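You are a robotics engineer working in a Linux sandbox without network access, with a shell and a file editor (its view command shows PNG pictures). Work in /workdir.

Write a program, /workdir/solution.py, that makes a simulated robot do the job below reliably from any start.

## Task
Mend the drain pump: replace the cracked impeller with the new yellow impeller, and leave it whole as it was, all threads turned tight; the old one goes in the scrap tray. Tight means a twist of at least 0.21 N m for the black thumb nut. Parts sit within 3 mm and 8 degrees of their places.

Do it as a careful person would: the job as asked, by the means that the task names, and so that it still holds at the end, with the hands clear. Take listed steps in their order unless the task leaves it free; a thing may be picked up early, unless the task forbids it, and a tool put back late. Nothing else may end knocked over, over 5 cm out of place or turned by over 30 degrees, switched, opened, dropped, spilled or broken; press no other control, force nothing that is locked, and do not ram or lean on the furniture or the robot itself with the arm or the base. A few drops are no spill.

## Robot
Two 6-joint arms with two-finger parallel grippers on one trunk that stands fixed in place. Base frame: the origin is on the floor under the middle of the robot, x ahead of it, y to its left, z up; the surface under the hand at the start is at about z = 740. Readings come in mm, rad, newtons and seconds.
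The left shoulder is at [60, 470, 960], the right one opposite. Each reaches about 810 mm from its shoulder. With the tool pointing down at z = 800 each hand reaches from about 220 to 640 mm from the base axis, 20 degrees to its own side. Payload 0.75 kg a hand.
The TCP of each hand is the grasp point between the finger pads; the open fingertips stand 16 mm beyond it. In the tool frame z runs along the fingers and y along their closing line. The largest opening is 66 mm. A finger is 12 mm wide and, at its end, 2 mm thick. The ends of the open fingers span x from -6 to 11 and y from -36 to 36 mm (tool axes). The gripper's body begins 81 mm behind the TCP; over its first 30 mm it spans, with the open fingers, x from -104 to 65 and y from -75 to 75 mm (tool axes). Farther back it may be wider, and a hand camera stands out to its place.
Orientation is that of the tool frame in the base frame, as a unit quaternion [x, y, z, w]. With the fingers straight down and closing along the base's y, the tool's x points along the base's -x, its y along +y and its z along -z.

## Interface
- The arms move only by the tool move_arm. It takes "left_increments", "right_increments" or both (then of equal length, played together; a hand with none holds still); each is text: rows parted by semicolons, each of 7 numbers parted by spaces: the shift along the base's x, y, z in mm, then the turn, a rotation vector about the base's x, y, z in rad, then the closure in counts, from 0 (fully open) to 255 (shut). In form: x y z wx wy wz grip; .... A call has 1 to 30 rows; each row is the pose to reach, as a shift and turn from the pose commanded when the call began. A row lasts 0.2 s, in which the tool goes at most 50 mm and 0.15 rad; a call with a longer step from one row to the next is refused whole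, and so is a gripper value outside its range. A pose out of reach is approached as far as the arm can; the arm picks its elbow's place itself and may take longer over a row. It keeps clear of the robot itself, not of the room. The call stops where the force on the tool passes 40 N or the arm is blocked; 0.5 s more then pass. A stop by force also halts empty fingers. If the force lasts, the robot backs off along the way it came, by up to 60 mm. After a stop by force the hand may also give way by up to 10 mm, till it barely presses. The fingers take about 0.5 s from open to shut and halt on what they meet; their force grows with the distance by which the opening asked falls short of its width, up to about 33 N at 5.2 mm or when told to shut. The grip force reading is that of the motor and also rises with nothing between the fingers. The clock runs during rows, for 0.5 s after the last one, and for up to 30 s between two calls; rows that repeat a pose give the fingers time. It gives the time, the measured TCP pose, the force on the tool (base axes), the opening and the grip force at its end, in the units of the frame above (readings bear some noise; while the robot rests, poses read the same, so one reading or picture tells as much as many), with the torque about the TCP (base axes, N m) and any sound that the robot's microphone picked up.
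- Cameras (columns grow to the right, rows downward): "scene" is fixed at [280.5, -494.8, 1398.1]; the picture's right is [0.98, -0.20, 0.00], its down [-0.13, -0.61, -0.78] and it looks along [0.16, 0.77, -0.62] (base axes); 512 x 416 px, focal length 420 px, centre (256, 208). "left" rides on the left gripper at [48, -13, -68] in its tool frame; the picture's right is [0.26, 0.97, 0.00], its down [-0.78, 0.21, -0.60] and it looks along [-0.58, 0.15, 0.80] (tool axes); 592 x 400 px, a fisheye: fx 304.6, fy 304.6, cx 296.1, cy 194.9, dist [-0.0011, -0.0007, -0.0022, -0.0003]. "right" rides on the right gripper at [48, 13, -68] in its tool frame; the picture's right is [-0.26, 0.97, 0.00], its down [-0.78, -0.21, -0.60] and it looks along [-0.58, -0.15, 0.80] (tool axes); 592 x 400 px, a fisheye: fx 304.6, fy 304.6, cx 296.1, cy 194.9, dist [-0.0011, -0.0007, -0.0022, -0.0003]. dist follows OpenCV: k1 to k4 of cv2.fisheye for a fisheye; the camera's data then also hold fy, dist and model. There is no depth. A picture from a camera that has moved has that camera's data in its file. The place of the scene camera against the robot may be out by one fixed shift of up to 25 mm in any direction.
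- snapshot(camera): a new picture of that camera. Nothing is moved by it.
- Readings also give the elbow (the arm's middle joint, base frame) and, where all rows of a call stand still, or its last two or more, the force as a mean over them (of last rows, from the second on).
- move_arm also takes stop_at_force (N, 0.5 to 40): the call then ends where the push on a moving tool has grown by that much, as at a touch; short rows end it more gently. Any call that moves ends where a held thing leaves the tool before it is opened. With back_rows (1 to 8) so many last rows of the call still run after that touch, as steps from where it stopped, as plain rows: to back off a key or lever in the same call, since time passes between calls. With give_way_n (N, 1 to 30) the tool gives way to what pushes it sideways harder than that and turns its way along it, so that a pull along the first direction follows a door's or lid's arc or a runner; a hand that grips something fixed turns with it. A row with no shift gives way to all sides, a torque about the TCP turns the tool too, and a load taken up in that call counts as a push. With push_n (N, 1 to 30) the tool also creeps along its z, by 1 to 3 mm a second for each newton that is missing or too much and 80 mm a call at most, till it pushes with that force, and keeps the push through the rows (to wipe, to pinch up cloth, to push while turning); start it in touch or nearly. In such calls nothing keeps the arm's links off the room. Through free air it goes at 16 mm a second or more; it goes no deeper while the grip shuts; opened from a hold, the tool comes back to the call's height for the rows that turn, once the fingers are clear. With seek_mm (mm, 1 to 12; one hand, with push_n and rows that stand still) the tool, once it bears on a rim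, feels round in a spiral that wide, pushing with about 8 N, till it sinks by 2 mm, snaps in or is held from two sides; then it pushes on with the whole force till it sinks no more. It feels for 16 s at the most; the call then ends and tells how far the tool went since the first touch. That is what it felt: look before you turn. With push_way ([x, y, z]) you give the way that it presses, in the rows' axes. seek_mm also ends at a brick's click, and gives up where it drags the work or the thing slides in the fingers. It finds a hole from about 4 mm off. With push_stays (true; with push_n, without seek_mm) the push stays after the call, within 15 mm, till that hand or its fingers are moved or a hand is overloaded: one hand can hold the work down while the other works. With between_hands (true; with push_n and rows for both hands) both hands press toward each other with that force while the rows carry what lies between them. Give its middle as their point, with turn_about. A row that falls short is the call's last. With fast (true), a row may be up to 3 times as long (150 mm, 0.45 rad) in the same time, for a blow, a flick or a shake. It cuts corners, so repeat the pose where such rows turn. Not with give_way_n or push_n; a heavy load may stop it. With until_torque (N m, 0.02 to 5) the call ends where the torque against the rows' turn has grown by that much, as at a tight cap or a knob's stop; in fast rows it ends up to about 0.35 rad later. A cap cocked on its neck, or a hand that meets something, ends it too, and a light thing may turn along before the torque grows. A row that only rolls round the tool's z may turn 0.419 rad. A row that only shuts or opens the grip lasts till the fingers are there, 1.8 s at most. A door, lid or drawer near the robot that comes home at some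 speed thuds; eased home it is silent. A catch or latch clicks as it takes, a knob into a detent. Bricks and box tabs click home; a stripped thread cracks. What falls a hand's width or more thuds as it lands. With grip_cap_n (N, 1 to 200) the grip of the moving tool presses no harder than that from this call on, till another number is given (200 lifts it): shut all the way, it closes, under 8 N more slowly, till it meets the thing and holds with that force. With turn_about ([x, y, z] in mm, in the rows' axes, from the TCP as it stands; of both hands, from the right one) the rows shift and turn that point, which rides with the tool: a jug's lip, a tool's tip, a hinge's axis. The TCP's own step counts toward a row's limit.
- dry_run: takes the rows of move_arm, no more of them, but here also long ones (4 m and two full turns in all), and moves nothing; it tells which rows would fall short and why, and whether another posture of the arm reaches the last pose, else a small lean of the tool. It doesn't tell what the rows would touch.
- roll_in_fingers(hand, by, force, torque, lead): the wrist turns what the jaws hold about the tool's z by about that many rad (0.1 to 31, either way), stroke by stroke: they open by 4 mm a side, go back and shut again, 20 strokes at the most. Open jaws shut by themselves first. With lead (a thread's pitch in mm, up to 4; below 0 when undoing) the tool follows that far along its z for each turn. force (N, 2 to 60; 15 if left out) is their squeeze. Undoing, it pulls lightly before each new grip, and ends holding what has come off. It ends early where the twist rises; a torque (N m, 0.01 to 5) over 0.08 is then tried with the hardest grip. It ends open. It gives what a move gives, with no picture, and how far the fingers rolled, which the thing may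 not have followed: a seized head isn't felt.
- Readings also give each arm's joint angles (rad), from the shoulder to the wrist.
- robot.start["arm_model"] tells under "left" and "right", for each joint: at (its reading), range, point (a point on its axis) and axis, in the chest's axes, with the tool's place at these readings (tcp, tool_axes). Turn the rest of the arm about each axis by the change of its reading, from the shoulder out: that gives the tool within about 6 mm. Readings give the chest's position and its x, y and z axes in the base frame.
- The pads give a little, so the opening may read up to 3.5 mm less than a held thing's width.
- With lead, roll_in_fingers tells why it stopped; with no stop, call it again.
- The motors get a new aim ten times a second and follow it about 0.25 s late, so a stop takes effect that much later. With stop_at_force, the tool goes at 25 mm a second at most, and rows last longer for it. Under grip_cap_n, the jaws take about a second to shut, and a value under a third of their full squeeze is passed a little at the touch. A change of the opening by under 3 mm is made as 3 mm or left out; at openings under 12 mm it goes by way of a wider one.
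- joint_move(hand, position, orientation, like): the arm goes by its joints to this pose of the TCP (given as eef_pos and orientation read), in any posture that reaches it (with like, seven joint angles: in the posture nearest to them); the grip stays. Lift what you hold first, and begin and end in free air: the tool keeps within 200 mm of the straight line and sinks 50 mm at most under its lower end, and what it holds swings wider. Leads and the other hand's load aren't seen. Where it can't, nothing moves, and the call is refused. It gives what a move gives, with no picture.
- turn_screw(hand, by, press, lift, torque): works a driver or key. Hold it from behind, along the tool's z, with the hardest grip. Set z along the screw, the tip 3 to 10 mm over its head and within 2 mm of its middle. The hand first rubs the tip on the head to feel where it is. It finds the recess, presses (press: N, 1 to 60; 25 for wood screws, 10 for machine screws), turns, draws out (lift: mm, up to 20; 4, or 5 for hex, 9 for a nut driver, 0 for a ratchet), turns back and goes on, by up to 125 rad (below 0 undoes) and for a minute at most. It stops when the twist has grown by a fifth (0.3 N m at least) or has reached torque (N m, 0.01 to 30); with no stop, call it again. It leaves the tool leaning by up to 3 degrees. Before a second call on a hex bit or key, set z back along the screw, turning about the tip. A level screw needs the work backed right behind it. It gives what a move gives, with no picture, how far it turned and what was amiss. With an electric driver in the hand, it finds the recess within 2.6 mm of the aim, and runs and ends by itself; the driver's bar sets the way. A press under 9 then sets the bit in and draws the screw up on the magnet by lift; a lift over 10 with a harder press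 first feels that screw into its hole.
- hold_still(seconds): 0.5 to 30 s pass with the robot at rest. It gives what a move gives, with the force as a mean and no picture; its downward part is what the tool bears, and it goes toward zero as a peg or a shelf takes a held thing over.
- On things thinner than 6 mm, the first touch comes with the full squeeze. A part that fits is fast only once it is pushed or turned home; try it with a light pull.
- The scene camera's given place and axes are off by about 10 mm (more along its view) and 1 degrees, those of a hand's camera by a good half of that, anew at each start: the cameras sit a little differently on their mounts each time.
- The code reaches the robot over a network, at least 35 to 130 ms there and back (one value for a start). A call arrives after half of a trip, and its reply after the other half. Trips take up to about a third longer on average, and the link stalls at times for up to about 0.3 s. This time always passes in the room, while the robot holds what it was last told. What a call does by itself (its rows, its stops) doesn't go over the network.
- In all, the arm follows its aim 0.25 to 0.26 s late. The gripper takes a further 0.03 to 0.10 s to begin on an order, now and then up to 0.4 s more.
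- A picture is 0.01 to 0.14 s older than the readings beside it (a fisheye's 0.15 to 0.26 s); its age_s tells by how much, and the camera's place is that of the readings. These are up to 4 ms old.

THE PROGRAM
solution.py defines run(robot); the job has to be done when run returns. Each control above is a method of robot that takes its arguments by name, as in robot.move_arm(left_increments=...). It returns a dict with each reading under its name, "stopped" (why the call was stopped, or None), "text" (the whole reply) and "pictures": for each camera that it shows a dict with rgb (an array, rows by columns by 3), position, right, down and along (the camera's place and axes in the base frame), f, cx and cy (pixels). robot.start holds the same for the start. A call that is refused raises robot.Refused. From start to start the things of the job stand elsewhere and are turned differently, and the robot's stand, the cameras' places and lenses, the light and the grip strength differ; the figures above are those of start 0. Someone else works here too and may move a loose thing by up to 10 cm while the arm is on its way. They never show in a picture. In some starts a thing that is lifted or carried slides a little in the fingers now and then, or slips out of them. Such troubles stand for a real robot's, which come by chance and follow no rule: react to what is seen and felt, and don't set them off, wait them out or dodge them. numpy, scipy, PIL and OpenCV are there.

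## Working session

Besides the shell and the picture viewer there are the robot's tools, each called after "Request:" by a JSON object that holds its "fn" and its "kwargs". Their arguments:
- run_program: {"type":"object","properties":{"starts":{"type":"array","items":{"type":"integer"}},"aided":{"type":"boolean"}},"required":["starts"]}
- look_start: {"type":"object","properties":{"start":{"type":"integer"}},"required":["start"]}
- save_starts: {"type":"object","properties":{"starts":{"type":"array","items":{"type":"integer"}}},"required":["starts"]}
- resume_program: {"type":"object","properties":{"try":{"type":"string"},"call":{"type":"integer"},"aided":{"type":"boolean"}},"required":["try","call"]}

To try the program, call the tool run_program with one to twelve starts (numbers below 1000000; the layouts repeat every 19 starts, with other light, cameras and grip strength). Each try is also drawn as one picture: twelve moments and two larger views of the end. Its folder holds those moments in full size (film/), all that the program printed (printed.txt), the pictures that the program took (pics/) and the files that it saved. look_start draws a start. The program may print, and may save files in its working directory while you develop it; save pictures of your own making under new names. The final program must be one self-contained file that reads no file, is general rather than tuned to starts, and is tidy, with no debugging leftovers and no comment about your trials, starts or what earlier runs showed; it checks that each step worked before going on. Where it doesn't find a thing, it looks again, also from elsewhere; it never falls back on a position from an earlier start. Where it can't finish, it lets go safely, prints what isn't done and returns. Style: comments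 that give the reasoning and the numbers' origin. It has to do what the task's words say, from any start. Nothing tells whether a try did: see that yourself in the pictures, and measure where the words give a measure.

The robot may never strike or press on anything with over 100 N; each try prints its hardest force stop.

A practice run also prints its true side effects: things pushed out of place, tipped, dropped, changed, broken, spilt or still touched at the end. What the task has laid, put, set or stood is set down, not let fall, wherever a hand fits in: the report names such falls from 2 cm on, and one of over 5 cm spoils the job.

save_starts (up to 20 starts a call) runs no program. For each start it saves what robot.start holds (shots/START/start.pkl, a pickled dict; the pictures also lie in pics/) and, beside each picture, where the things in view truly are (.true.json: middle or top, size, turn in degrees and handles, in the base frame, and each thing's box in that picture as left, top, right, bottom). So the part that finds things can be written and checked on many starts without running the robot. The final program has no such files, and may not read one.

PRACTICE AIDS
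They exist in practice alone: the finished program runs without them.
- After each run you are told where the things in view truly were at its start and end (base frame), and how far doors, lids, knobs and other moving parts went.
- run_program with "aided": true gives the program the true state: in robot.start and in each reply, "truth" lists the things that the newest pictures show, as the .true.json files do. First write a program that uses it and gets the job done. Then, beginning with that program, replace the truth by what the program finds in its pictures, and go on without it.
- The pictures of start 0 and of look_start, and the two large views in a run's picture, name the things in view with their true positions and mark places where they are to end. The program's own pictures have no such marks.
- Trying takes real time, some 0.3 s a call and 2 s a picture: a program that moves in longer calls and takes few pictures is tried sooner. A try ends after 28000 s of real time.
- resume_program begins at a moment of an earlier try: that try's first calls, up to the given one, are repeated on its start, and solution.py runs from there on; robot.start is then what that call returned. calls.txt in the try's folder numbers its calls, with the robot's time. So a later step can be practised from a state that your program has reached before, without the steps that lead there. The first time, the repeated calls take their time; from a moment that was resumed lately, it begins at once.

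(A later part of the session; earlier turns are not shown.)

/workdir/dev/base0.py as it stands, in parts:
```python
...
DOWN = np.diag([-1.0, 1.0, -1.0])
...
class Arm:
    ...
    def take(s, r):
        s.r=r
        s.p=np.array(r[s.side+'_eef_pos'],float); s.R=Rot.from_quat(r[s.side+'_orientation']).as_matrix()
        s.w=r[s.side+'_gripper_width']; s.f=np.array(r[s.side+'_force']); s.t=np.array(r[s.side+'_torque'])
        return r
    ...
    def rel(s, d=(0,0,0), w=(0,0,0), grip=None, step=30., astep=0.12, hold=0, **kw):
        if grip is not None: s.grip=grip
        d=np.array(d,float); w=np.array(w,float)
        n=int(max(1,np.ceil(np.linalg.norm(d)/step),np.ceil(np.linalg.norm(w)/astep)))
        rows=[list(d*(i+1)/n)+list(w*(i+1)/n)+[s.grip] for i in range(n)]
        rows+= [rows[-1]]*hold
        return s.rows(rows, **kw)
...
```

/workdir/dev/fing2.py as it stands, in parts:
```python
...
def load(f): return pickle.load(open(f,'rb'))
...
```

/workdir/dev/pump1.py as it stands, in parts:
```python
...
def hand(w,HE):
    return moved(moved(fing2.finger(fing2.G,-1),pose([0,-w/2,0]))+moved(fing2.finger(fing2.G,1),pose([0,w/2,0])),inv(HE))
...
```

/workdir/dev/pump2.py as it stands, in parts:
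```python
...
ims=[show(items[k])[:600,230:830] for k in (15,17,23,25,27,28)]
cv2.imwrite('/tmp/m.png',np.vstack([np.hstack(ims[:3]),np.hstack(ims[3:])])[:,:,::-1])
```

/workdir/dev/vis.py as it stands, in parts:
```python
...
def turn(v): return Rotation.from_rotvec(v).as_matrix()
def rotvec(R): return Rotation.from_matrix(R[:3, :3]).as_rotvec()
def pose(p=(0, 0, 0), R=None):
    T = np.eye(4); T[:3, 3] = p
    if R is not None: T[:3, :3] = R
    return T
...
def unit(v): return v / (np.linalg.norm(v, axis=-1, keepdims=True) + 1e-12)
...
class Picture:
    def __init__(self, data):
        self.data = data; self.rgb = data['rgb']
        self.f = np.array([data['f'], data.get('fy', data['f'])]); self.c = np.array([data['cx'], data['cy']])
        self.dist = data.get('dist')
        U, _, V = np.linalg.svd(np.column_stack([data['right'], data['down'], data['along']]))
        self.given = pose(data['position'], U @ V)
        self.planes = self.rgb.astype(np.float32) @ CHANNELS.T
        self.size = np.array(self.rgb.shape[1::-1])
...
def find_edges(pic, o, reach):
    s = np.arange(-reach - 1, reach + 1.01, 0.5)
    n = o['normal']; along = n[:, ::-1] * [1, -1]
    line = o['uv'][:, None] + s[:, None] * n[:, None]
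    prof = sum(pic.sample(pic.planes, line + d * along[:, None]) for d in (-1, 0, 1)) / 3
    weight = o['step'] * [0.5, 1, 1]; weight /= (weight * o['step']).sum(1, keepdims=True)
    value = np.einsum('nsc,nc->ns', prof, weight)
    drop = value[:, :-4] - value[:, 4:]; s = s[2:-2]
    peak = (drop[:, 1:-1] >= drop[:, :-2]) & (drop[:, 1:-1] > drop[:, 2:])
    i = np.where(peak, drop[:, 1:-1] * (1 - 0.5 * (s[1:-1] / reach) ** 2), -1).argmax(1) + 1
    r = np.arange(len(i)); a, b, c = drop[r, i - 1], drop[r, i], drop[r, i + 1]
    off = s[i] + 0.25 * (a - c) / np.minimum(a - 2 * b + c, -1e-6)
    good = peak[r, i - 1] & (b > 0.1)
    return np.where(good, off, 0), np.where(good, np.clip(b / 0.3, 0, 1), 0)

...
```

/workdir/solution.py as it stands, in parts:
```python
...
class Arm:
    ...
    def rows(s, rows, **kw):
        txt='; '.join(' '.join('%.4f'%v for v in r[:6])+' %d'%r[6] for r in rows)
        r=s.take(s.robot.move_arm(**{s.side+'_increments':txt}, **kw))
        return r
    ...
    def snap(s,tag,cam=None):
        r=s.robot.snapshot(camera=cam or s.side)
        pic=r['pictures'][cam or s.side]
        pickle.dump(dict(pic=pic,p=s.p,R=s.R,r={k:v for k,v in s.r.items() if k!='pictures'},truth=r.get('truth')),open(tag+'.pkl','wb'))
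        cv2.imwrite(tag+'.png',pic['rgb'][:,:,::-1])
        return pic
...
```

```bash
cd /workdir/runs; cat $(ls -d */ | tail -1)log.txt | grep -v "^right\|^chest\|^left_[ojeg]" | cut -c1-400
```

```text
 d [ 155.2  132.5 -162. ] moved [ 151.9  132.8 -159.5] read-cmd [-3.3  0.3  2.5] [-0.57 -0.34 -0.  ] F [ 1.  -0.3  2.9] dt 5.3 None
 d [  0.   0. -90.] moved [ -1.1   0.4 -89.6] read-cmd [-4.4  0.7  2.9] [-0.57 -0.34 -0.23] F [ 0.9 -0.9  1.1] dt 1.2 None
still d [0. 0. 0.] moved [ 0.3  0.2 -0.8] read-cmd [-4.1  0.9  2.1] [-0.57 -0.34 -0.23] F [ 0.9 -0.6  2.3] dt 0.7 None
still d [0. 0. 0.] moved [0. 0. 0.] read-cmd [-4.1  0.9  2.1] [-0.57 -0.34 -0.23] F [ 0.  -1.3  3.3] dt 1.8 None
 d [1. 0. 0.] moved [-0.3  0.1 -0.8] read-cmd [-5.4  1.   1.3] [-0.57 -0.23 -0.23] F [-2.1  0.1  2.6] dt 0.7 None
 d [1. 0. 0.] moved [-1.   0.5 -1.9] read-cmd [-7.4  1.5 -0.6] [-0.46  0.34 -0.23] F [-6.5  1.7  1.1] dt 0.8 None
 d [1. 0. 0.] moved [ 0.3 -0.1  0.3] read-cmd [-8.1  1.4 -0.3] [-0.46  0.34 -0.23] F [-6.5  1.5  0.4] dt 0.7 None
 d [-1.  0.  0.] moved [0. 0. 0.] read-cmd [-7.1  1.4 -0.3] [-0.46  0.34 -0.23] F [-6.5  1.7 -0.1] dt 0.8 None
 d [-1.  0.  0.] moved [0. 0. 0.] read-cmd [-6.1  1.4 -0.3] [-0.46  0.34 -0.23] F [-2.9  0.6  0.6] dt 0.8 None
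 d [-1.  0.  0.] moved [0. 0. 0.] read-cmd [-5.1  1.4 -0.3] [-0.46  0.34 -0.23] F [-1.3  0.6  0.6] dt 0.7 None
 d [-1.  0.  0.] moved [0.1 0.  0. ] read-cmd [-4.   1.4 -0.3] [-0.46  0.34 -0.23] F [ 0.8 -0.7  1.2] dt 0.8 None
 d [3. 0. 0.] moved [ 0.2 -0.2  0.1] read-cmd [-6.8  1.2 -0.2] [-0.46  0.34 -0.23] F [-5.8  1.6  0.3] dt 0.7 None
 d [-3.  0.  0.] moved [ 0.3 -0.1  0. ] read-cmd [-3.5  1.1 -0.2] [-0.46  0.23 -0.23] F [ 2.5 -0.9  0.7] dt 0.8 None
 d [0. 1. 0.] moved [0.1 0.  0. ] read-cmd [-3.4  0.1 -0.2] [-0.46  0.23 -0.23] F [ 4.2 -2.2  0.7] dt 0.8 None
 d [0. 1. 0.] moved [0.1 0.  0. ] read-cmd [-3.3 -0.9 -0.2] [-0.46  0.23 -0.23] F [ 0.8 -1.3  1.2] dt 0.7 None
 d [0. 1. 0.] moved [-0.3  1.5 -0.4] read-cmd [-3.6 -0.4 -0.6] [-0.46  0.23 -0.23] F [ 3.9 -0.9 -0.3] dt 0.8 None
 d [ 0. -1.  0.] moved [0.1 0.  0. ] read-cmd [-3.5  0.6 -0.6] [-0.46  0.23 -0.23] F [ 2.  -0.7  0.6] dt 0.7 None
 d [ 0. -1.  0.] moved [ 0.1 -0.1  0. ] read-cmd [-3.4  1.5 -0.6] [-0.46  0.23 -0.23] F [ 4.  -2.1  1. ] dt 0.8 None
 d [ 0. -1.  0.] moved [-0.1  0.1  0. ] read-cmd [-3.5  2.6 -0.6] [-0.46  0.23 -0.23] F [ 2.2 -1.  -0.1] dt 0.7 None
 d [ 0. -1.  0.] moved [-0.2  0.   0. ] read-cmd [-3.7  3.6 -0.6] [-0.46  0.23 -0.23] F [ 0.1  0.7 -1.2] dt 0.8 None
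 d [0. 3. 0.] moved [0.2 0.  0. ] read-cmd [-3.5  0.6 -0.6] [-0.46  0.23 -0.23] F [ 2.9 -2.7  0.7] dt 0.7 None
 d [ 0. -3.  0.] moved [0. 0. 0.] read-cmd [-3.5  3.6 -0.6] [-0.46  0.23 -0.23] F [ 2.4 -0.5  0.8] dt 0.8 None
 d [0. 0. 1.] moved [-0.9 -0.1  0. ] read-cmd [-4.4  3.5 -1.6] [-0.34  0.34 -0.11] F [-1.7  1.1 -0.3] dt 0.8 None
 d [0. 0. 1.] moved [-0.1  0.   0. ] read-cmd [-4.5  3.5 -2.6] [-0.34  0.34 -0.11] F [0.7 1.1 0.2] dt 0.7 None
 d [0. 0. 1.] moved [-0.4  0.2  0. ] read-cmd [-4.9  3.7 -3.6] [-0.34  0.57 -0.11] F [ 1.1  0.2 -0.9] dt 0.8 None
 d [ 0.  0. -1.] moved [0. 0. 0.] read-cmd [-4.9  3.7 -2.6] [-0.34  0.57 -0.11] F [-1.1  0.2 -0.5] dt 0.7 None
 d [ 0.  0. -1.] moved [ 0.3 -0.1  0. ] read-cmd [-4.6  3.6 -1.6] [-0.34  0.46 -0.11] F [-1.   0.1  0.2] dt 0.8 None
 d [ 0.  0. -1.] moved [0. 0. 0.] read-cmd [-4.6  3.6 -0.6] [-0.34  0.46 -0.11] F [-1.3  1.3 -0.8] dt 0.7 None
 d [ 0.  0. -1.] moved [ 1.5 -0.6  0.1] read-cmd [-3.1  3.   0.5] [-0.46  0.11 -0.11] F [1.4 0.1 0.4] dt 0.8 None
 d [0. 0. 3.] moved [-1.3  0.5 -0.3] read-cmd [-4.4  3.5 -2.8] [-0.34  0.46 -0.11] F [ 0.8  0.1 -1.3] dt 0.8 None
 d [ 0.  0. -3.] moved [ 1.2 -0.3  0.1] read-cmd [-3.2  3.2  0.3] [-0.57  0.11 -0.11] F [ 0.8 -0.2  1.4] dt 0.7 None
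 d [ 0.  0. -5.] moved [ 1.6 -0.8 -1.8] read-cmd [-1.6  2.4  3.5] [-0.57 -0.46 -0.11] F [1.6 0.6 2.2] dt 0.8 None
 d [ 0.  0. -5.] moved [-0.4  0.3 -5.2] read-cmd [-2.   2.7  3.3] [-0.57 -0.46 -0.11] F [1.1 0.9 1.9] dt 0.7 None
 d [ 0.  0. -5.] moved [ 1.2 -0.2 -5. ] read-cmd [-0.8  2.5  3.3] [-0.57 -0.46 -0.11] F [ 1.2 -0.1  2.8] dt 0.8 None
 d [ 0.  0. -5.] moved [-1.2  0.1 -4.9] read-cmd [-2.   2.6  3.4] [-0.57 -0.46 -0.11] F [ 0.5 -0.1  2.6] dt 0.7 None
 d [ 0.  0. -5.] moved [ 0.3  0.  -4.3] read-cmd [-1.7  2.6  4.1] [-0.57 -0.46 -0.11] F [0.5 0.1 2.5] dt 0.8 None
 d [ 0.  0. -5.] moved [-0.1  0.2 -5.6] read-cmd [-1.8  2.8  3.5] [-0.57 -0.23 -0.  ] F [0.  0.1 2.9] dt 0.8 None
 d [ 0.  0. 10.] moved [-4.4  1.3 -0.2] read-cmd [-6.2  4.1 -6.7] [-0.11  1.03 -0.11] F [ 0.8  0.2 -2.7] dt 0.7 None
 d [ 0.  0. 10.] moved [-1.5  0.6  7.5] read-cmd [-7.7  4.7 -9.2] [ 0.    1.38 -0.11] F [-0.3  0.2 -4.4] dt 0.8 None
 d [ 0.  0. 10.] moved [-0.1  0.  10. ] read-cmd [-7.8  4.7 -9.2] [ 0.    1.38 -0.11] F [-0.1 -1.1 -3.8] dt 0.7 None
slow d [  0.   0. -30.] moved [  5.7  -1.8 -16. ] read-cmd [-2.1  2.9  4.8] [-0.57 -0.34 -0.  ] F [0.8 0.8 3.1] dt 3.6 None
slow d [ 0.  0. 30.] moved [-5.3  1.7 15.8] read-cmd [-7.4  4.6 -9.4] [ 0.    1.38 -0.11] F [-0.3  0.5 -3.3] dt 3.5 None
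saf d [  0.   0. -30.] moved [  6.2  -3.2 -17. ] read-cmd [-1.2  1.4  3.6] [-0.57 -0.34 -0.23] F [1.4 0.9 2.4] dt 1.8 None
clock: 45.1
left_force: [1.4, 0.9, 2.4]
left_torque: [0.05, 0.04, -0.12]
left joints allow a turn about the tool's z of: [3.316, -2.618]
 d [ 0.  0. 30.] moved [-6.4  2.1 18.1] read-cmd [-7.6  3.5 -8.3] [-0.11  1.26 -0.23] F [ 0.3  0.1 -3.9] dt 0.7 None
 d [0. 0. 0.] moved [1.3 1.  2. ] read-cmd [-6.3  4.5 -6.3] [ 1.17  0.94 -0.04] F [ 1.1  0.6 -2.2] dt 2.4 None
 d [0. 0. 0.] moved [-0.4 -4.   0. ] read-cmd [-6.7  0.5 -6.3] [-0.11  1.15  0.23] F [ 1.6 -0.3 -3. ] dt 2.3 None
[528, 96, 856] every row is in reach ['stopped', 'text', 'every row is in reach', 'pictures']
[524, 99, 856] every row is in reach ['stopped', 'text', 'every row is in reach', 'pictures']
[520, 102, 856] every row is in reach ['stopped', 'text', 'every row is in reach', 'pictures']
[515, 106, 856] every row is in reach ['stopped', 'text', 'every row is in reach', 'pictures']
[510, 110, 856] every row is in reach ['stopped', 'text', 'every row is in reach', 'pictures']
[528, 96, 880] every row is in reach ['stopped', 'text', 'every row is in reach', 'pictures']
[619, 124, 760] left hand would fall short: row 1 (row 1: joint 2 at its end (1 is at the shoulder); short by 57.0 mm and 0.0 rad; no clear posture reaches the last pose from here; it does with the tool turned by [-0.367, -0.367, 0.0] rad about the base axes) ['stopped', 'text', 'left hand would fall short', 'pictures']
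[560, 124, 760] every row is in reach ['stopped', 'text', 'every row is in reach', 'pictures']
 d [ 0.  0. 80.] moved [ 0.  -0.2 75.2] read-cmd [ -6.7   0.3 -11.1] [ 0.11  1.6  -0.23] F [-0.6  0.5 -3.4] dt 1.6 None
far d [  91. -249.    1.] moved [  82.8 -205.    10.1] read-cmd [-14.9  44.3  -2. ] [-0.34 -0.    0.  ] F [-2.8  2.2 -0.3] dt 2.2 None
clock: 54.3
left_force: [-2.8, 2.2, -0.3]
left_torque: [-0.04, -0.05, -0.08]
left hand out of reach, approached as far as the arm can: row 8 (row 8: the arm is stretched; short by 15.0 mm and 0.0 rad)
left joints allow a turn about the tool's z of: [3.665, -2.269]
still d [0. 0. 0.] moved [ 0.5 -0.3  1.7] read-cmd [-14.4  44.   -0.3] [-0.46 -0.34  0.  ] F [0.1 0.9 2.7] dt 0.8 None
 d [-50.  40.   0.] moved [-52.8  39.  -12.8] read-cmd [-17.2  43.  -13.1] [0.69 1.26 0.23] F [ 9.  -6.5 -0.3] dt 1.3 None
 d [0. 0. 0.] moved [-2.6  1.8 -3.4] read-cmd [-19.8  44.8 -16.5] [1.03 1.83 0.23] F [ 0.   0.1 -3.8] dt 0.7 None
```

```bash
cd /workdir; cat > dev/chain.py <<'EOF'
from vis import *
JOINTS=[0,1,3,4,5,6]
def gap(A,B): return np.r_[A[:3,3]-B[:3,3], rotvec(A[:3,:3]@B[:3,:3].T)]
class Chain:
    def __init__(s,m,chest):
        s.zero=np.array(m['at'])[JOINTS]; s.axis=unit(np.array(m['axis'])[JOINTS]); s.point=np.array(m['point'])[JOINTS]+chest
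        s.range=np.array(m['range'])[JOINTS]
        U,_,V=np.linalg.svd(np.array(m['tool_axes']).T); s.tool=pose(np.array(m['tcp'])+chest,U@V)
    def both(s,q):
        T=np.eye(4); A=[];P=[]
        for a,p,R in zip(s.axis,s.point,turn(s.axis*(q-s.zero)[:,None])):
            A.append(T[:3,:3]@a); P.append(T[:3,:3]@p+T[:3,3]); T=T@pose(p-R@p,R)
        T=T@s.tool; A=np.array(A)
        return T,np.vstack([np.cross(A,T[:3,3]-np.array(P)).T,A.T])
    def fk(s,q): return s.both(q)[0]
    def ik(s,T,q):
        w=np.array([1,1,1,200,200,200.]); q=np.array(q,float)
        for i in range(30):
            F,J=s.both(q); J=J*w[:,None]; d=np.linalg.solve(J.T@J+np.eye(6)*4,J.T@(gap(T,F)*w)); q+=d/max(1,np.abs(d).max()/0.3)
            if np.abs(d).max()<1e-5: break
        return q
EOF
cat dev/base0.py > solution.py; cat >> solution.py <<'EOF'
import sys; sys.path.insert(0,'/workdir/dev')
from chain import *
def run(robot):
    L=Arm(robot,'left'); R=Arm(robot,'right'); log=[]
    for A,tg in ((R,[300,-380,900]),(L,[400,400,900])):
        ch=Chain(robot.start['arm_model'][A.side],np.array([0,0,960.]))
        A.take(robot.start)
        C=pose(A.p,A.R)
        def to(T,tag,hold=0,step=30):
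            nonlocal C
            g=gap(T,C); A.rel(g[:3],g[3:],hold=hold,step=step); C=T
            log.append(dict(side=A.side,tag=tag,C=C,r={k:v for k,v in A.r.items() if k!='pictures'}))
        for rep,t in enumerate([tg,[580,470*np.sign(tg[1])-170*np.sign(tg[1]),930]]):
            if rep and A is R: break
            to(pose(t,DOWN),'start')
            q=ch.ik(C,np.array(A.r[A.side+'_joint angles'])[JOINTS])
            for k,n in ((0.04,1),(-0.008,10),(0.008,10),(-0.004,16)):
                for i in range(n):
                    q=q+k*np.array([1,-1,1,1,-1,1]); to(ch.fk(q),'step%d'%rep)
            for i in range(3):
                A.take(robot.hold_still(seconds=1)); log.append(dict(side=A.side,tag='still',C=C,r={k:v for k,v in A.r.items() if k!='pictures'}))
    pickle.dump((robot.start['arm_model'],log),open('log.pkl','wb'))
EOF
cat > dev/fr1.py <<'EOF'
from chain import *
import pickle,sys,glob
import matplotlib; matplotlib.use('Agg'); import matplotlib.pyplot as plt
EOF
python3 -c "import matplotlib" 
```

```text
Traceback (most recent call last):
  File "<string>", line 1, in <module>
    import matplotlib
ModuleNotFoundError: No module named 'matplotlib'
```

Request:
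{"fn": "run_program", "kwargs": {"starts": [1,5,7], "aided": true}}

```text
start 1: the program ran to its end; ended at 114 s after 123 calls; force stops 0; side effects: none; picture: runs/006_start1/film.png
truly, at the start (base frame, mm): yellow impeller middle [352.0, 189.0, 754.0], turned -167.0 degrees; pump housing middle [556.0, 200.0, 846.0], turned -90.0 degrees; black thumb nut middle [528.0, 254.0, 856.0], turned -90.0 degrees; black thumb nut middle [528.0, 146.0, 856.0], turned -90.0 degrees; drain scrap top [470.0, -30.0, 744.0], turned -167.0 degrees; scrap tray middle [470.0, -30.0, 755.0], turned -167.0 degrees
truly, at the end (base frame, mm): yellow impeller middle [352.0, 189.0, 754.0], turned -167.0 degrees; pump housing middle [556.0, 200.0, 846.0], turned -90.0 degrees; black thumb nut middle [528.0, 254.0, 856.0], turned -90.0 degrees; black thumb nut middle [528.0, 146.0, 856.0], turned -90.0 degrees; drain scrap top [470.0, -30.0, 744.0], turned -167.0 degrees; pump leaflet middle [780.0, 20.0, 873.0], turned -96.0 degrees; scrap tray middle [470.0, -30.0, 755.0], turned -167.0 degrees

start 5: the program ran to its end; ended at 109 s after 123 calls; force stops 0; side effects: none; picture: runs/006_start5/film.png
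truly, at the start (base frame, mm): yellow impeller middle [311.0, 147.0, 754.0], turned -126.0 degrees; pump housing middle [506.0, 150.0, 846.0], turned -90.0 degrees; black thumb nut middle [478.0, 204.0, 856.0], turned -90.0 degrees; black thumb nut middle [478.0, 96.0, 856.0], turned -90.0 degrees; drain scrap top [395.0, -93.0, 744.0], turned -87.0 degrees; scrap tray middle [395.0, -93.0, 755.0], turned -87.0 degrees
truly, at the end (base frame, mm): yellow impeller middle [311.0, 147.0, 754.0], turned -126.0 degrees; pump housing middle [506.0, 150.0, 846.0], turned -90.0 degrees; black thumb nut middle [478.0, 204.0, 856.0], turned -90.0 degrees; black thumb nut middle [478.0, 96.0, 856.0], turned -90.0 degrees; drain scrap top [395.0, -93.0, 744.0], turned -87.0 degrees; scrap tray middle [395.0, -93.0, 755.0], turned -87.0 degrees; pump leaflet middle [718.0, -48.0, 873.0], turned -79.0 degrees

start 7: the program ran to its end; ended at 119 s after 123 calls; force stops 0; side effects: none; picture: runs/006_start7/film.png
truly, at the start (base frame, mm): yellow impeller middle [557.0, -29.0, 754.0], turned 6.0 degrees; pump housing middle [506.0, 200.0, 846.0], turned -90.0 degrees; black thumb nut middle [478.0, 254.0, 856.0], turned -90.0 degrees; black thumb nut middle [478.0, 146.0, 856.0], turned -90.0 degrees; drain scrap top [433.0, -166.0, 744.0], turned -87.0 degrees; scrap tray middle [433.0, -166.0, 755.0], turned -87.0 degrees
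truly, at the end (base frame, mm): yellow impeller middle [557.0, -29.0, 754.0], turned 6.0 degrees; pump housing middle [506.0, 200.0, 846.0], turned -90.0 degrees; black thumb nut middle [478.0, 254.0, 856.0], turned -90.0 degrees; black thumb nut middle [478.0, 146.0, 856.0], turned -90.0 degrees; drain scrap top [433.0, -166.0, 744.0], turned -87.0 degrees; pump leaflet middle [759.0, 161.0, 873.0], turned -72.0 degrees; scrap tray middle [433.0, -166.0, 755.0], turned -87.0 degrees
```

```bash
cd /workdir/dev; cat > fr1.py <<'EOF'
from chain import *
import pickle,sys,glob
np.set_printoptions(precision=1, suppress=True, linewidth=180)
im=np.full((1500,1800,3),255,np.uint8)
for row,s in enumerate((1,5,7)):
    m,log=pickle.load(open(f'../runs/006_start{s}/log.pkl','rb'))
    for side in ('right','left'):
        ch=Chain(m[side],np.array([0,0,960.])); E=[];TA=[];Q=[]
        for o in log:
            if o['side']!=side: continue
            r=o['r']; qr=np.array(r[side+'_joint angles'])[JOINTS]
            q=ch.ik(pose(r[side+'_eef_pos'],Rotation.from_quat(r[side+'_orientation']).as_matrix()),qr)
            qc=ch.ik(o['C'],qr); J=ch.both(q)[1]
            tau=J.T@np.r_[np.array(r[side+'_force'])/1000,np.array(r[side+'_torque'])]
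            E.append(qc-q); TA.append(tau); Q.append(q-qr)
        E=np.array(E); TA=np.array(TA)
        K=[np.polyfit(E[:,j],TA[:,j],1) for j in range(6)]
        print(s,side,'K',np.array([k[0] for k in K]),'e0 mrad',np.array([-k[1]/k[0]*1000 for k in K]),'res mrad',np.array([np.std(TA[:,j]-np.polyval(K[j],E[:,j]))/abs(K[j][0])*1000 for j in range(6)]),'q-qr',np.mean(Q,0)*1000,np.std(Q,0)*1000)
        for j in range(6):
            x0=(0 if side=='right' else 600); y0=row*500+j*80+45
            cv2.line(im,(x0,y0),(x0+len(E)*14,y0),(200,200,200),1)
            for A,c in ((E[:,j],(0,0,255)),(-TA[:,j]/[80,80,80,10,10,10][j],(255,0,0))):
                cv2.polylines(im,[np.column_stack([x0+np.arange(len(E))*14,y0-A*1500]).astype(np.int32)],False,c,1,cv2.LINE_AA)
            cv2.putText(im,'j%d %.0f..%.0f'%(j+1,np.percentile(E[:,j],8)*1000,np.percentile(E[:,j],92)*1000),(x0,y0-22),0,.45,(0,0,0),1)
cv2.imwrite('/tmp/m.png',im)
EOF
python3 fr1.py
```

```text
1 right K [ -31.3   47.9 -195.6  -42.6  162.    -9.4] e0 mrad [ 17.3  26.6   0.3 -19.5 -28.3  27.8] res mrad [6.4 3.4 2.8 4.4 4.4 7.4] q-qr [ 0.2 -0.1 -0.1 -0.2  0.4  0.1] [0.8 0.8 1.  0.9 1.2 1.5]
1 left K [ -30.6   31.8 -151.   -29.8   66.8   -9.4] e0 mrad [ -0.6  -4.7 -16.1  -4.1   0.3   4.3] res mrad [ 9.9 19.9  9.7  5.6 23.3  5.4] q-qr [-0.1 -0.1  0.  -0.1 -0.1  0. ] [0.7 1.  1.4 0.8 1.5 1.2]
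5 right K [ -29.2   26.4 -179.1  -45.9   67.3   -7.1] e0 mrad [ 15.2  20.1  -1.6 -20.5 -25.4  30.1] res mrad [ 5.9  5.6  4.4  4.3 11.5 11.5] q-qr [-0.4  1.  -0.8  0.2  0.  -0.5] [0.8 0.7 0.7 1.  1.2 1.3]
5 left K [-30.   37.1 -93.8 -23.3  35.6  -3.5] e0 mrad [  8.3  -5.1 -17.  -11.4  -7.8  18.7] res mrad [ 8.4 16.3 20.6  6.3 46.7 19.2] q-qr [-0.1  0.2 -0.3  0.1  0.2  0.2] [0.8 1.  1.5 1.  1.3 1. ]
7 right K [ -35.2   31.2 -198.5  -54.   158.2  -15. ] e0 mrad [ 16.2  25.1  -3.9 -20.4 -25.2  27.4] res mrad [4.1 5.4 2.6 3.  3.8 3.8] q-qr [-0.  -0.2  0.2  0.2 -0.1 -0.2] [0.9 1.  0.9 0.9 0.8 1.4]
7 left K [-27.6  29.3 -83.2 -20.8  20.7  -6.3] e0 mrad [  6.3  -5.8 -18.8  -5.8  -4.8   8.5] res mrad [ 7.2 19.9 22.3  6.8 75.7  9.6] q-qr [ 0.3 -0.1  0.2  0.2  0.   0.4] [0.7 1.1 1.6 1.1 1.4 1.2]
```

View /tmp/m.png

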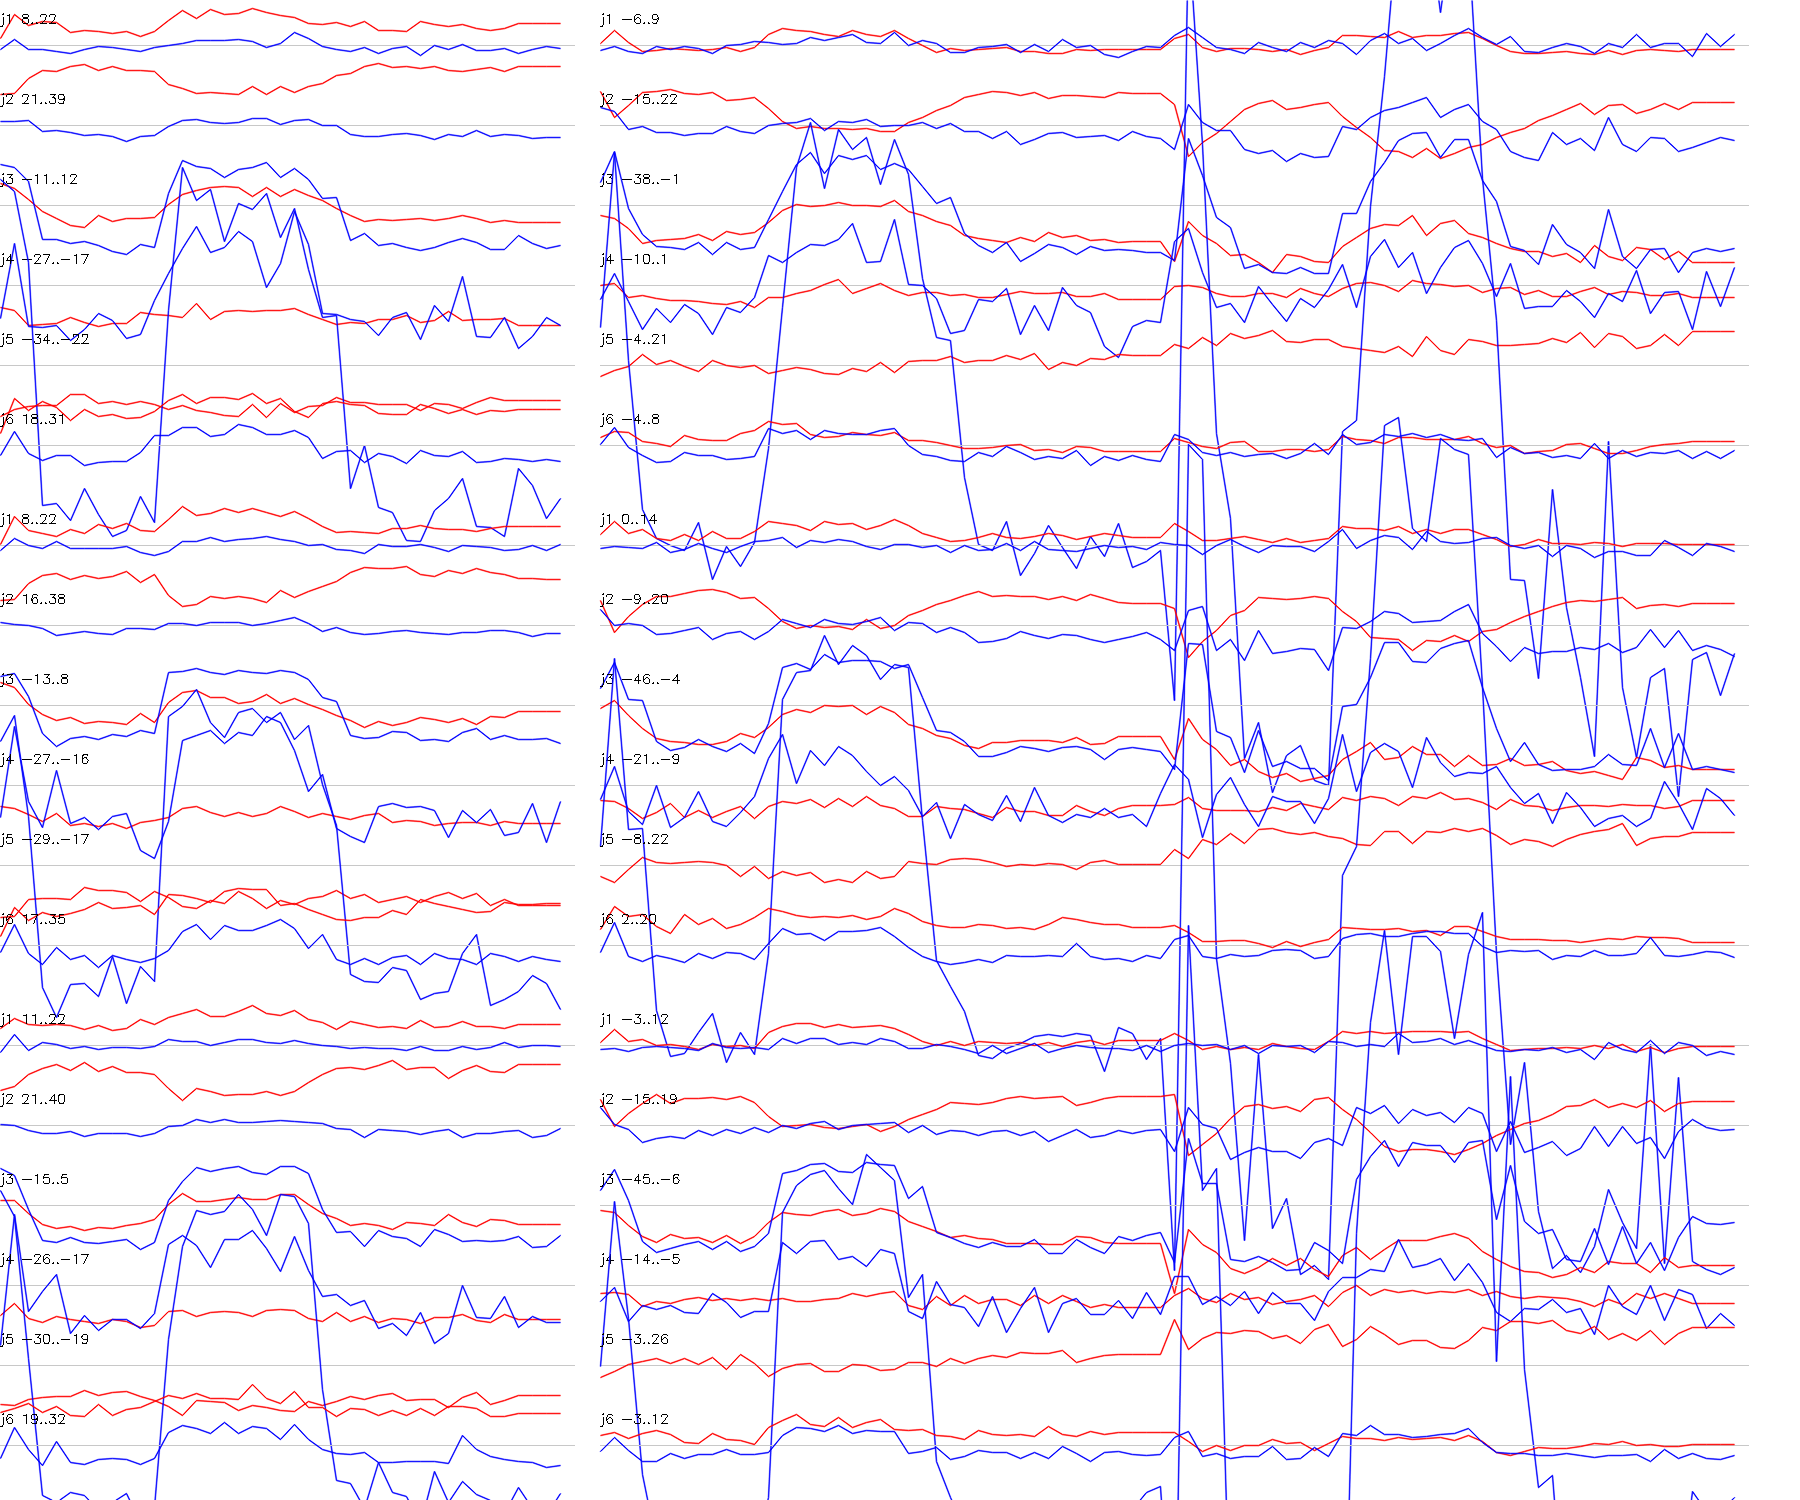

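```bash
mkdir -p /workdir/dev/src && cd /workdir/dev/src && cat > 10_math.py <<'EOF'
import copy

import cv2
import numpy as np
from scipy.spatial import ConvexHull
from scipy.spatial.transform import Rotation

# ----------------------------------------------------------------------------- poses
# Poses are 4 x 4 matrices; lengths are in mm, angles in rad.

DOWN = np.diag([-1.0, 1.0, -1.0])      # fingers straight down, closing along y
UP = np.array([0.0, 0.0, 1.0])


def turn(v):
    """Rotation matrix of a rotation vector."""
    return cv2.Rodrigues(np.array(v, float))[0]


def rotvec(R):
    return Rotation.from_matrix(R[:3, :3]).as_rotvec()


def pose(p=(0, 0, 0), R=None):
    T = np.eye(4)
    T[:3, 3] = p
    if R is not None:
        T[:3, :3] = R
    return T


def upright(p, yaw=0.0):
    return pose(p, turn(yaw * UP))


def yaw_of(T):
    return np.arctan2(T[1, 0], T[0, 0])


def tilt_of(T):
    """Angle between a frame's z and the vertical, whichever way up it is."""
    return np.arccos(min(1.0, abs(T[2, 2])))


def inv(T):
    return pose(-T[:3, :3].T @ T[:3, 3], T[:3, :3].T)


def apply(T, points):
    return np.asarray(points, float) @ T[:3, :3].T + T[:3, 3]


def nudge(x):
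    """Pose of a shift and a rotation vector."""
    return pose(x[:3], turn(x[3:]))


def gap(A, B):
    """Shift and turn, in base axes, that take pose B to pose A."""
    return np.r_[A[:3, 3] - B[:3, 3], rotvec(A[:3, :3] @ B[:3, :3].T)]


def offset(T, x):
    """Pose T shifted and turned about its own origin, in base axes; undoes gap."""
    return pose(T[:3, 3] + x[:3], turn(x[3:]) @ T[:3, :3])


def raised(T, dz):
    return pose(dz * UP) @ T


def unit(v):
    return v / (np.linalg.norm(v, axis=-1, keepdims=True) + 1e-12)


def wrap(angle, period=2 * np.pi):
    return (angle + period / 2) % period - period / 2


def squared_up(M):
    """Nearest rotation to axes that were given with few digits."""
    U, _, V = np.linalg.svd(M)
    return U @ V


EOF
cat > 20_solids.py <<'EOF'
# ----------------------------------------------------------------------------- shapes

# Colours as (brightness, red - blue, green - magenta), typical of the cameras' pictures.
# Only their differences are used, so exposure and colour cast matter little.
CHANNELS = np.array([[1 / 3, 1 / 3, 1 / 3], [1, 0, -1], [-0.5, 1, -0.5]], np.float32)
PAINT = {'bench': (135, -40, 3), 'wood': (160, 100, 15), 'black': (50, 2, 0), 'white': (200, 5, 1),
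         'orange': (125, 150, -30), 'brass': (85, 90, 0), 'steel': (150, 8, 0), 'hole': (35, 15, 0),
         'yellow': (165, 150, 45), 'red': (100, 140, -65), 'finger': (42, 2, 0), 'bore': (110, 8, 0),
         'brown': (110, 70, 5), 'seal': (95, 110, -35)}


class Solid:
    """A convex body of one colour. Only the outline of a traced solid is used for measuring."""

    def __init__(self, points, paint, traced=True):
        self.points, self.paint, self.traced = np.array(points, float), paint, traced
        hull = ConvexHull(self.points)
        _, first, face = np.unique(np.round(hull.equations, 5) + 0.0, axis=0, return_index=True, return_inverse=True)
        face = face.ravel()
        self.planes = hull.equations[first]
        # Each edge: its two corners and the two faces that meet there.
        self.edges = np.array([(*np.delete(hull.simplices[a], k), face[a], face[b])
                               for a, around in enumerate(hull.neighbors) for k, b in enumerate(around)
                               if face[a] < face[b]])

    def moved(self, T):
        solid = copy.copy(self)
        solid.points, solid.planes = apply(T, self.points), self.planes @ inv(T)
        return solid


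def moved(solids, T):
    return [s.moved(T) for s in solids]


def ring(x, y, r, n=24):
    """Corners of a polygon that stands in for a circle of radius r."""
    a = np.arange(n) * 2 * np.pi / n
    r *= 1 + (np.pi / n) ** 2 / 3
    return np.column_stack([x + r * np.cos(a), y + r * np.sin(a)])


def prism(corners, z0, z1, paint, traced=True):
    return Solid([(x, y, z) for z in (z0, z1) for x, y in corners], paint, traced)


def box(x0, x1, y0, y1, z0, z1, paint, traced=True):
    return prism([(x0, y0), (x1, y0), (x1, y1), (x0, y1)], z0, z1, paint, traced)


def cylinder(x, y, r, z0, z1, paint, traced=True):
    return prism(ring(x, y, r, 32 if r > 18 else 24 if r > 10 else 16), z0, z1, paint, traced)


def cast(solids, rays):
    """Depth and number of the first solid that each ray from the origin meets (-1: none)."""
    depth, which = np.full(len(rays), np.inf), np.full(len(rays), -1)
    for k, solid in enumerate(solids):
        middle = solid.points.mean(0)
        radius2 = ((solid.points - middle) ** 2).sum(1).max()
        near = np.flatnonzero(middle @ middle - np.maximum(rays @ middle, 0) ** 2 < radius2)
        if not len(near):
            continue
        slope = rays[near] @ solid.planes[:, :3].T
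        entering = slope < -1e-9
        t = -solid.planes[:, 3] / np.where(entering, slope, np.maximum(slope, 1e-9))
        enter, leave = np.where(entering, t, 0).max(1), np.where(entering, np.inf, t).min(1)
        hit = (enter < leave) & (enter < depth[near])
        depth[near[hit]], which[near[hit]] = enter[hit], k
    return depth, which


def paints(solids):
    """Colours by solid number; number -1 gives the bench."""
    return np.array([PAINT[s.paint] for s in solids] + [PAINT['bench']], float)


EOF
cat > 30_models.py <<'EOF'
# ----------------------------------------------------------------------------- the things
BENCH_Z = 740.0
STUDS = [(-12.0, 54.0), (-12.0, -54.0)]
FLANGE_Z, IMPELLER_Z, NUT_Z = 78.0, 82.0, 108.0

PUMP = [
    box(-60, 60, -85, 85, 0, 11.3, 'wood'),
    *[cylinder(x, y, 4.1, 12.3, 12.8, 'steel') for x in (-48, 48) for y in (-73, 73)],
    box(-44, -15, -23, 23, 25, 58, 'orange', False),
    box(-20, 30, -26, 26, 20, 60, 'black', False),
    cylinder(0, 0, 17, 55, 74, 'black', False),
    *[box(-28, 42, s * 27, s * 44, 10, 55, 'wood', False) for s in (-1, 1)],
    prism([(x, s * y) for x, y in ((-32.8, 20.1), (-22.5, 60.9), (-18.1, 63.8), (-2.1, 63.6), (32.5, 20.1))
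           for s in (-1, 1)], 72.7, FLANGE_Z, 'black'),
    *[cylinder(x, y, 2.8, FLANGE_Z, 120, 'steel', False) for x, y in STUDS],
]

HOUSING = [
    cylinder(0, 0, 29, 0, 30.4, 'white'),
    cylinder(0, 0, 15.1, 25, 56.3, 'white'),
    cylinder(0, 0, 12, 55, 56.32, 'bore', False),
    Solid([(x, y, z) for x in (20, 61.6) for y, z in ring(0, 14.4, 9.5, 16)], 'white'),
    *[cylinder(x, y, 8.5, 0, 30, 'white') for x, y in STUDS],
    *[prism([(x * t + d * 1.8, y * t + d * np.sign(y) * 0.4) for t in (0.4, 0.95) for d in (-1, 1)], 0, 30.1, 'white')
      for x, y in STUDS],
]

NUT = [
    cylinder(0, 0, 7.5, 0, 7.2, 'brass', False),
    cylinder(0, 0, 13.4, 7.1, 17, 'black'),
    cylinder(0, 0, 4.76, 16, 17.02, 'brass'),
    cylinder(0, 0, 2.6, 16, 17.04, 'hole', False),
]


def impeller(paint):
    return [cylinder(0, 0, 20, 0, 3, paint), cylinder(0, 0, 7, 2, 29, paint),
            box(-20.5, 20.5, -1.5, 1.5, 2, 18, paint), box(-1.5, 1.5, -20.5, 20.5, 2, 18, paint)]


def finger(side):
    """One finger in tool axes with the jaws shut: the wedge, the bulge behind it and the root."""
    wedge = [(8.28, 0.2, 16.05), (-1.38, -0.08, 15.52), (8.28, 1.68, 16.05), (-1.38, 1.68, 15.02),
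             (19.87, 6.0, -39.83), (19.45, 26.26, -39.83), (-21.78, 5.65, -40.27), (-18.78, 26.26, -40.24)]
    bulge = [(x, y - slope * (z + 52), z) for y, slope in ((7.2, 0.107), (26.5, 0.3)) for x, z in ring(20.3, -50.4, 8.5, 16)]
    root = [(x, y, z) for x in (-23, 19) for y, z in ((6, -40), (21, -40), (8, -60), (27, -60), (9, -75), (27, -75))]
    return [Solid(np.array(points) * [1, side, 1], 'finger', points is wedge) for points in (wedge, bulge, root)]


FINGERS = {side: finger(side) for side in (-1, 1)}


def fingers(opening):
    return [s for side in (-1, 1) for s in moved(FINGERS[side], pose([0, side * opening / 2, 0]))]


EOF
cat > 40_vision.py <<'EOF'
# ----------------------------------------------------------------------------- measuring in pictures

class Picture:
    def __init__(self, data):
        self.f = np.array([data['f'], data.get('fy', data['f'])])
        self.centre = np.array([data['cx'], data['cy']])
        self.dist = data.get('dist')
        self.given = pose(data['position'], squared_up(np.column_stack([data['right'], data['down'], data['along']])))
        self.colours = data['rgb'].astype(np.float32) @ CHANNELS.T
        self.size = np.array(self.colours.shape[1::-1])

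    def bend(self, angle):
        k, a2 = self.dist, angle * angle
        return 1 + a2 * (k[0] + a2 * (k[1] + a2 * (k[2] + a2 * k[3])))

    def project(self, P):
        """Pixels of points given in the camera's frame."""
        if self.dist is None:
            return self.centre + self.f * P[..., :2] / np.maximum(P[..., 2:], 1.0)
        r = np.hypot(P[..., 0], P[..., 1]) + 1e-12
        angle = np.minimum(np.arctan2(r, P[..., 2]), 1.6)       # the lens formula holds no farther out
        return self.centre + self.f * P[..., :2] * (angle * self.bend(angle) / r)[..., None]

    def rays(self, uv):
        xy = (np.asarray(uv, float) - self.centre) / self.f
        if self.dist is None:
            return unit(np.concatenate([xy, np.ones_like(xy[..., :1])], -1))
        d = np.linalg.norm(xy, axis=-1, keepdims=True) + 1e-12
        angle = d / self.bend(d / self.bend(d))
        return np.concatenate([xy / d * np.sin(angle), np.cos(angle)], -1)

    def inside(self, uv, margin):
        ok = ((uv > margin) & (uv < self.size - 1 - margin)).all(-1)
        if self.dist is not None:                               # a fisheye's corners are black
            ok &= np.linalg.norm(uv - self.centre, axis=-1) < 305 - margin
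        return ok

    def covered(self, solids):
        """Mask of the pixels that these solids hide or that show nothing, with 4 px to spare."""
        grid = np.stack(np.meshgrid(np.arange(2, self.size[0], 4), np.arange(2, self.size[1], 4)), -1)
        flat = grid.reshape(-1, 2)
        mask = (cast(solids, self.rays(flat))[1] >= 0) | ~self.inside(flat, 0)
        mask = cv2.dilate(mask.reshape(grid.shape[:2]).astype(np.uint8), np.ones((3, 3), np.uint8))
        return cv2.resize(mask, self.size.tolist(), interpolation=cv2.INTER_NEAREST) > 0


def sample(image, uv):
    out = cv2.remap(image, uv.astype(np.float32), None, cv2.INTER_LINEAR, borderMode=cv2.BORDER_REPLICATE)
    return out.reshape(uv.shape[:-1] + (-1,))


def tones(colours, level):
    """Warmth and lightness against the bench's brightness, each clipped so that shading counts little."""
    y = colours[..., 0]
    return np.stack([np.clip((colours[..., 1] / (y + 25) - 0.1) / 0.3, -1, 1),
                     np.clip(np.log((y + 10) / (level + 10)) / 0.7, -1, 0.6)], -1).astype(np.float32)


class View:
    """A body in one picture. place(x) gives its pose in the camera's frame for the unknowns x.

    The other solids, given in the camera's frame, may hide it or lie behind it; what the
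    blind ones cover is not looked at.
    """

    def __init__(self, picture, body, place, others=(), blind=()):
        self.picture, self.body, self.place = picture, body, place
        self.others, self.blind = list(others), list(blind)

    def outline(self, x):
        """Every 4 px along the body's visible outline: point, pixel, outward normal and step in colour."""
        pic, T = self.picture, self.place(x)
        body, rows = moved(self.body, T), [np.zeros((0, 10))]
        for k, solid in enumerate(body):
            front = solid.planes[:, 3] > 0
            edges = solid.edges[front[solid.edges[:, 2]] != front[solid.edges[:, 3]]]
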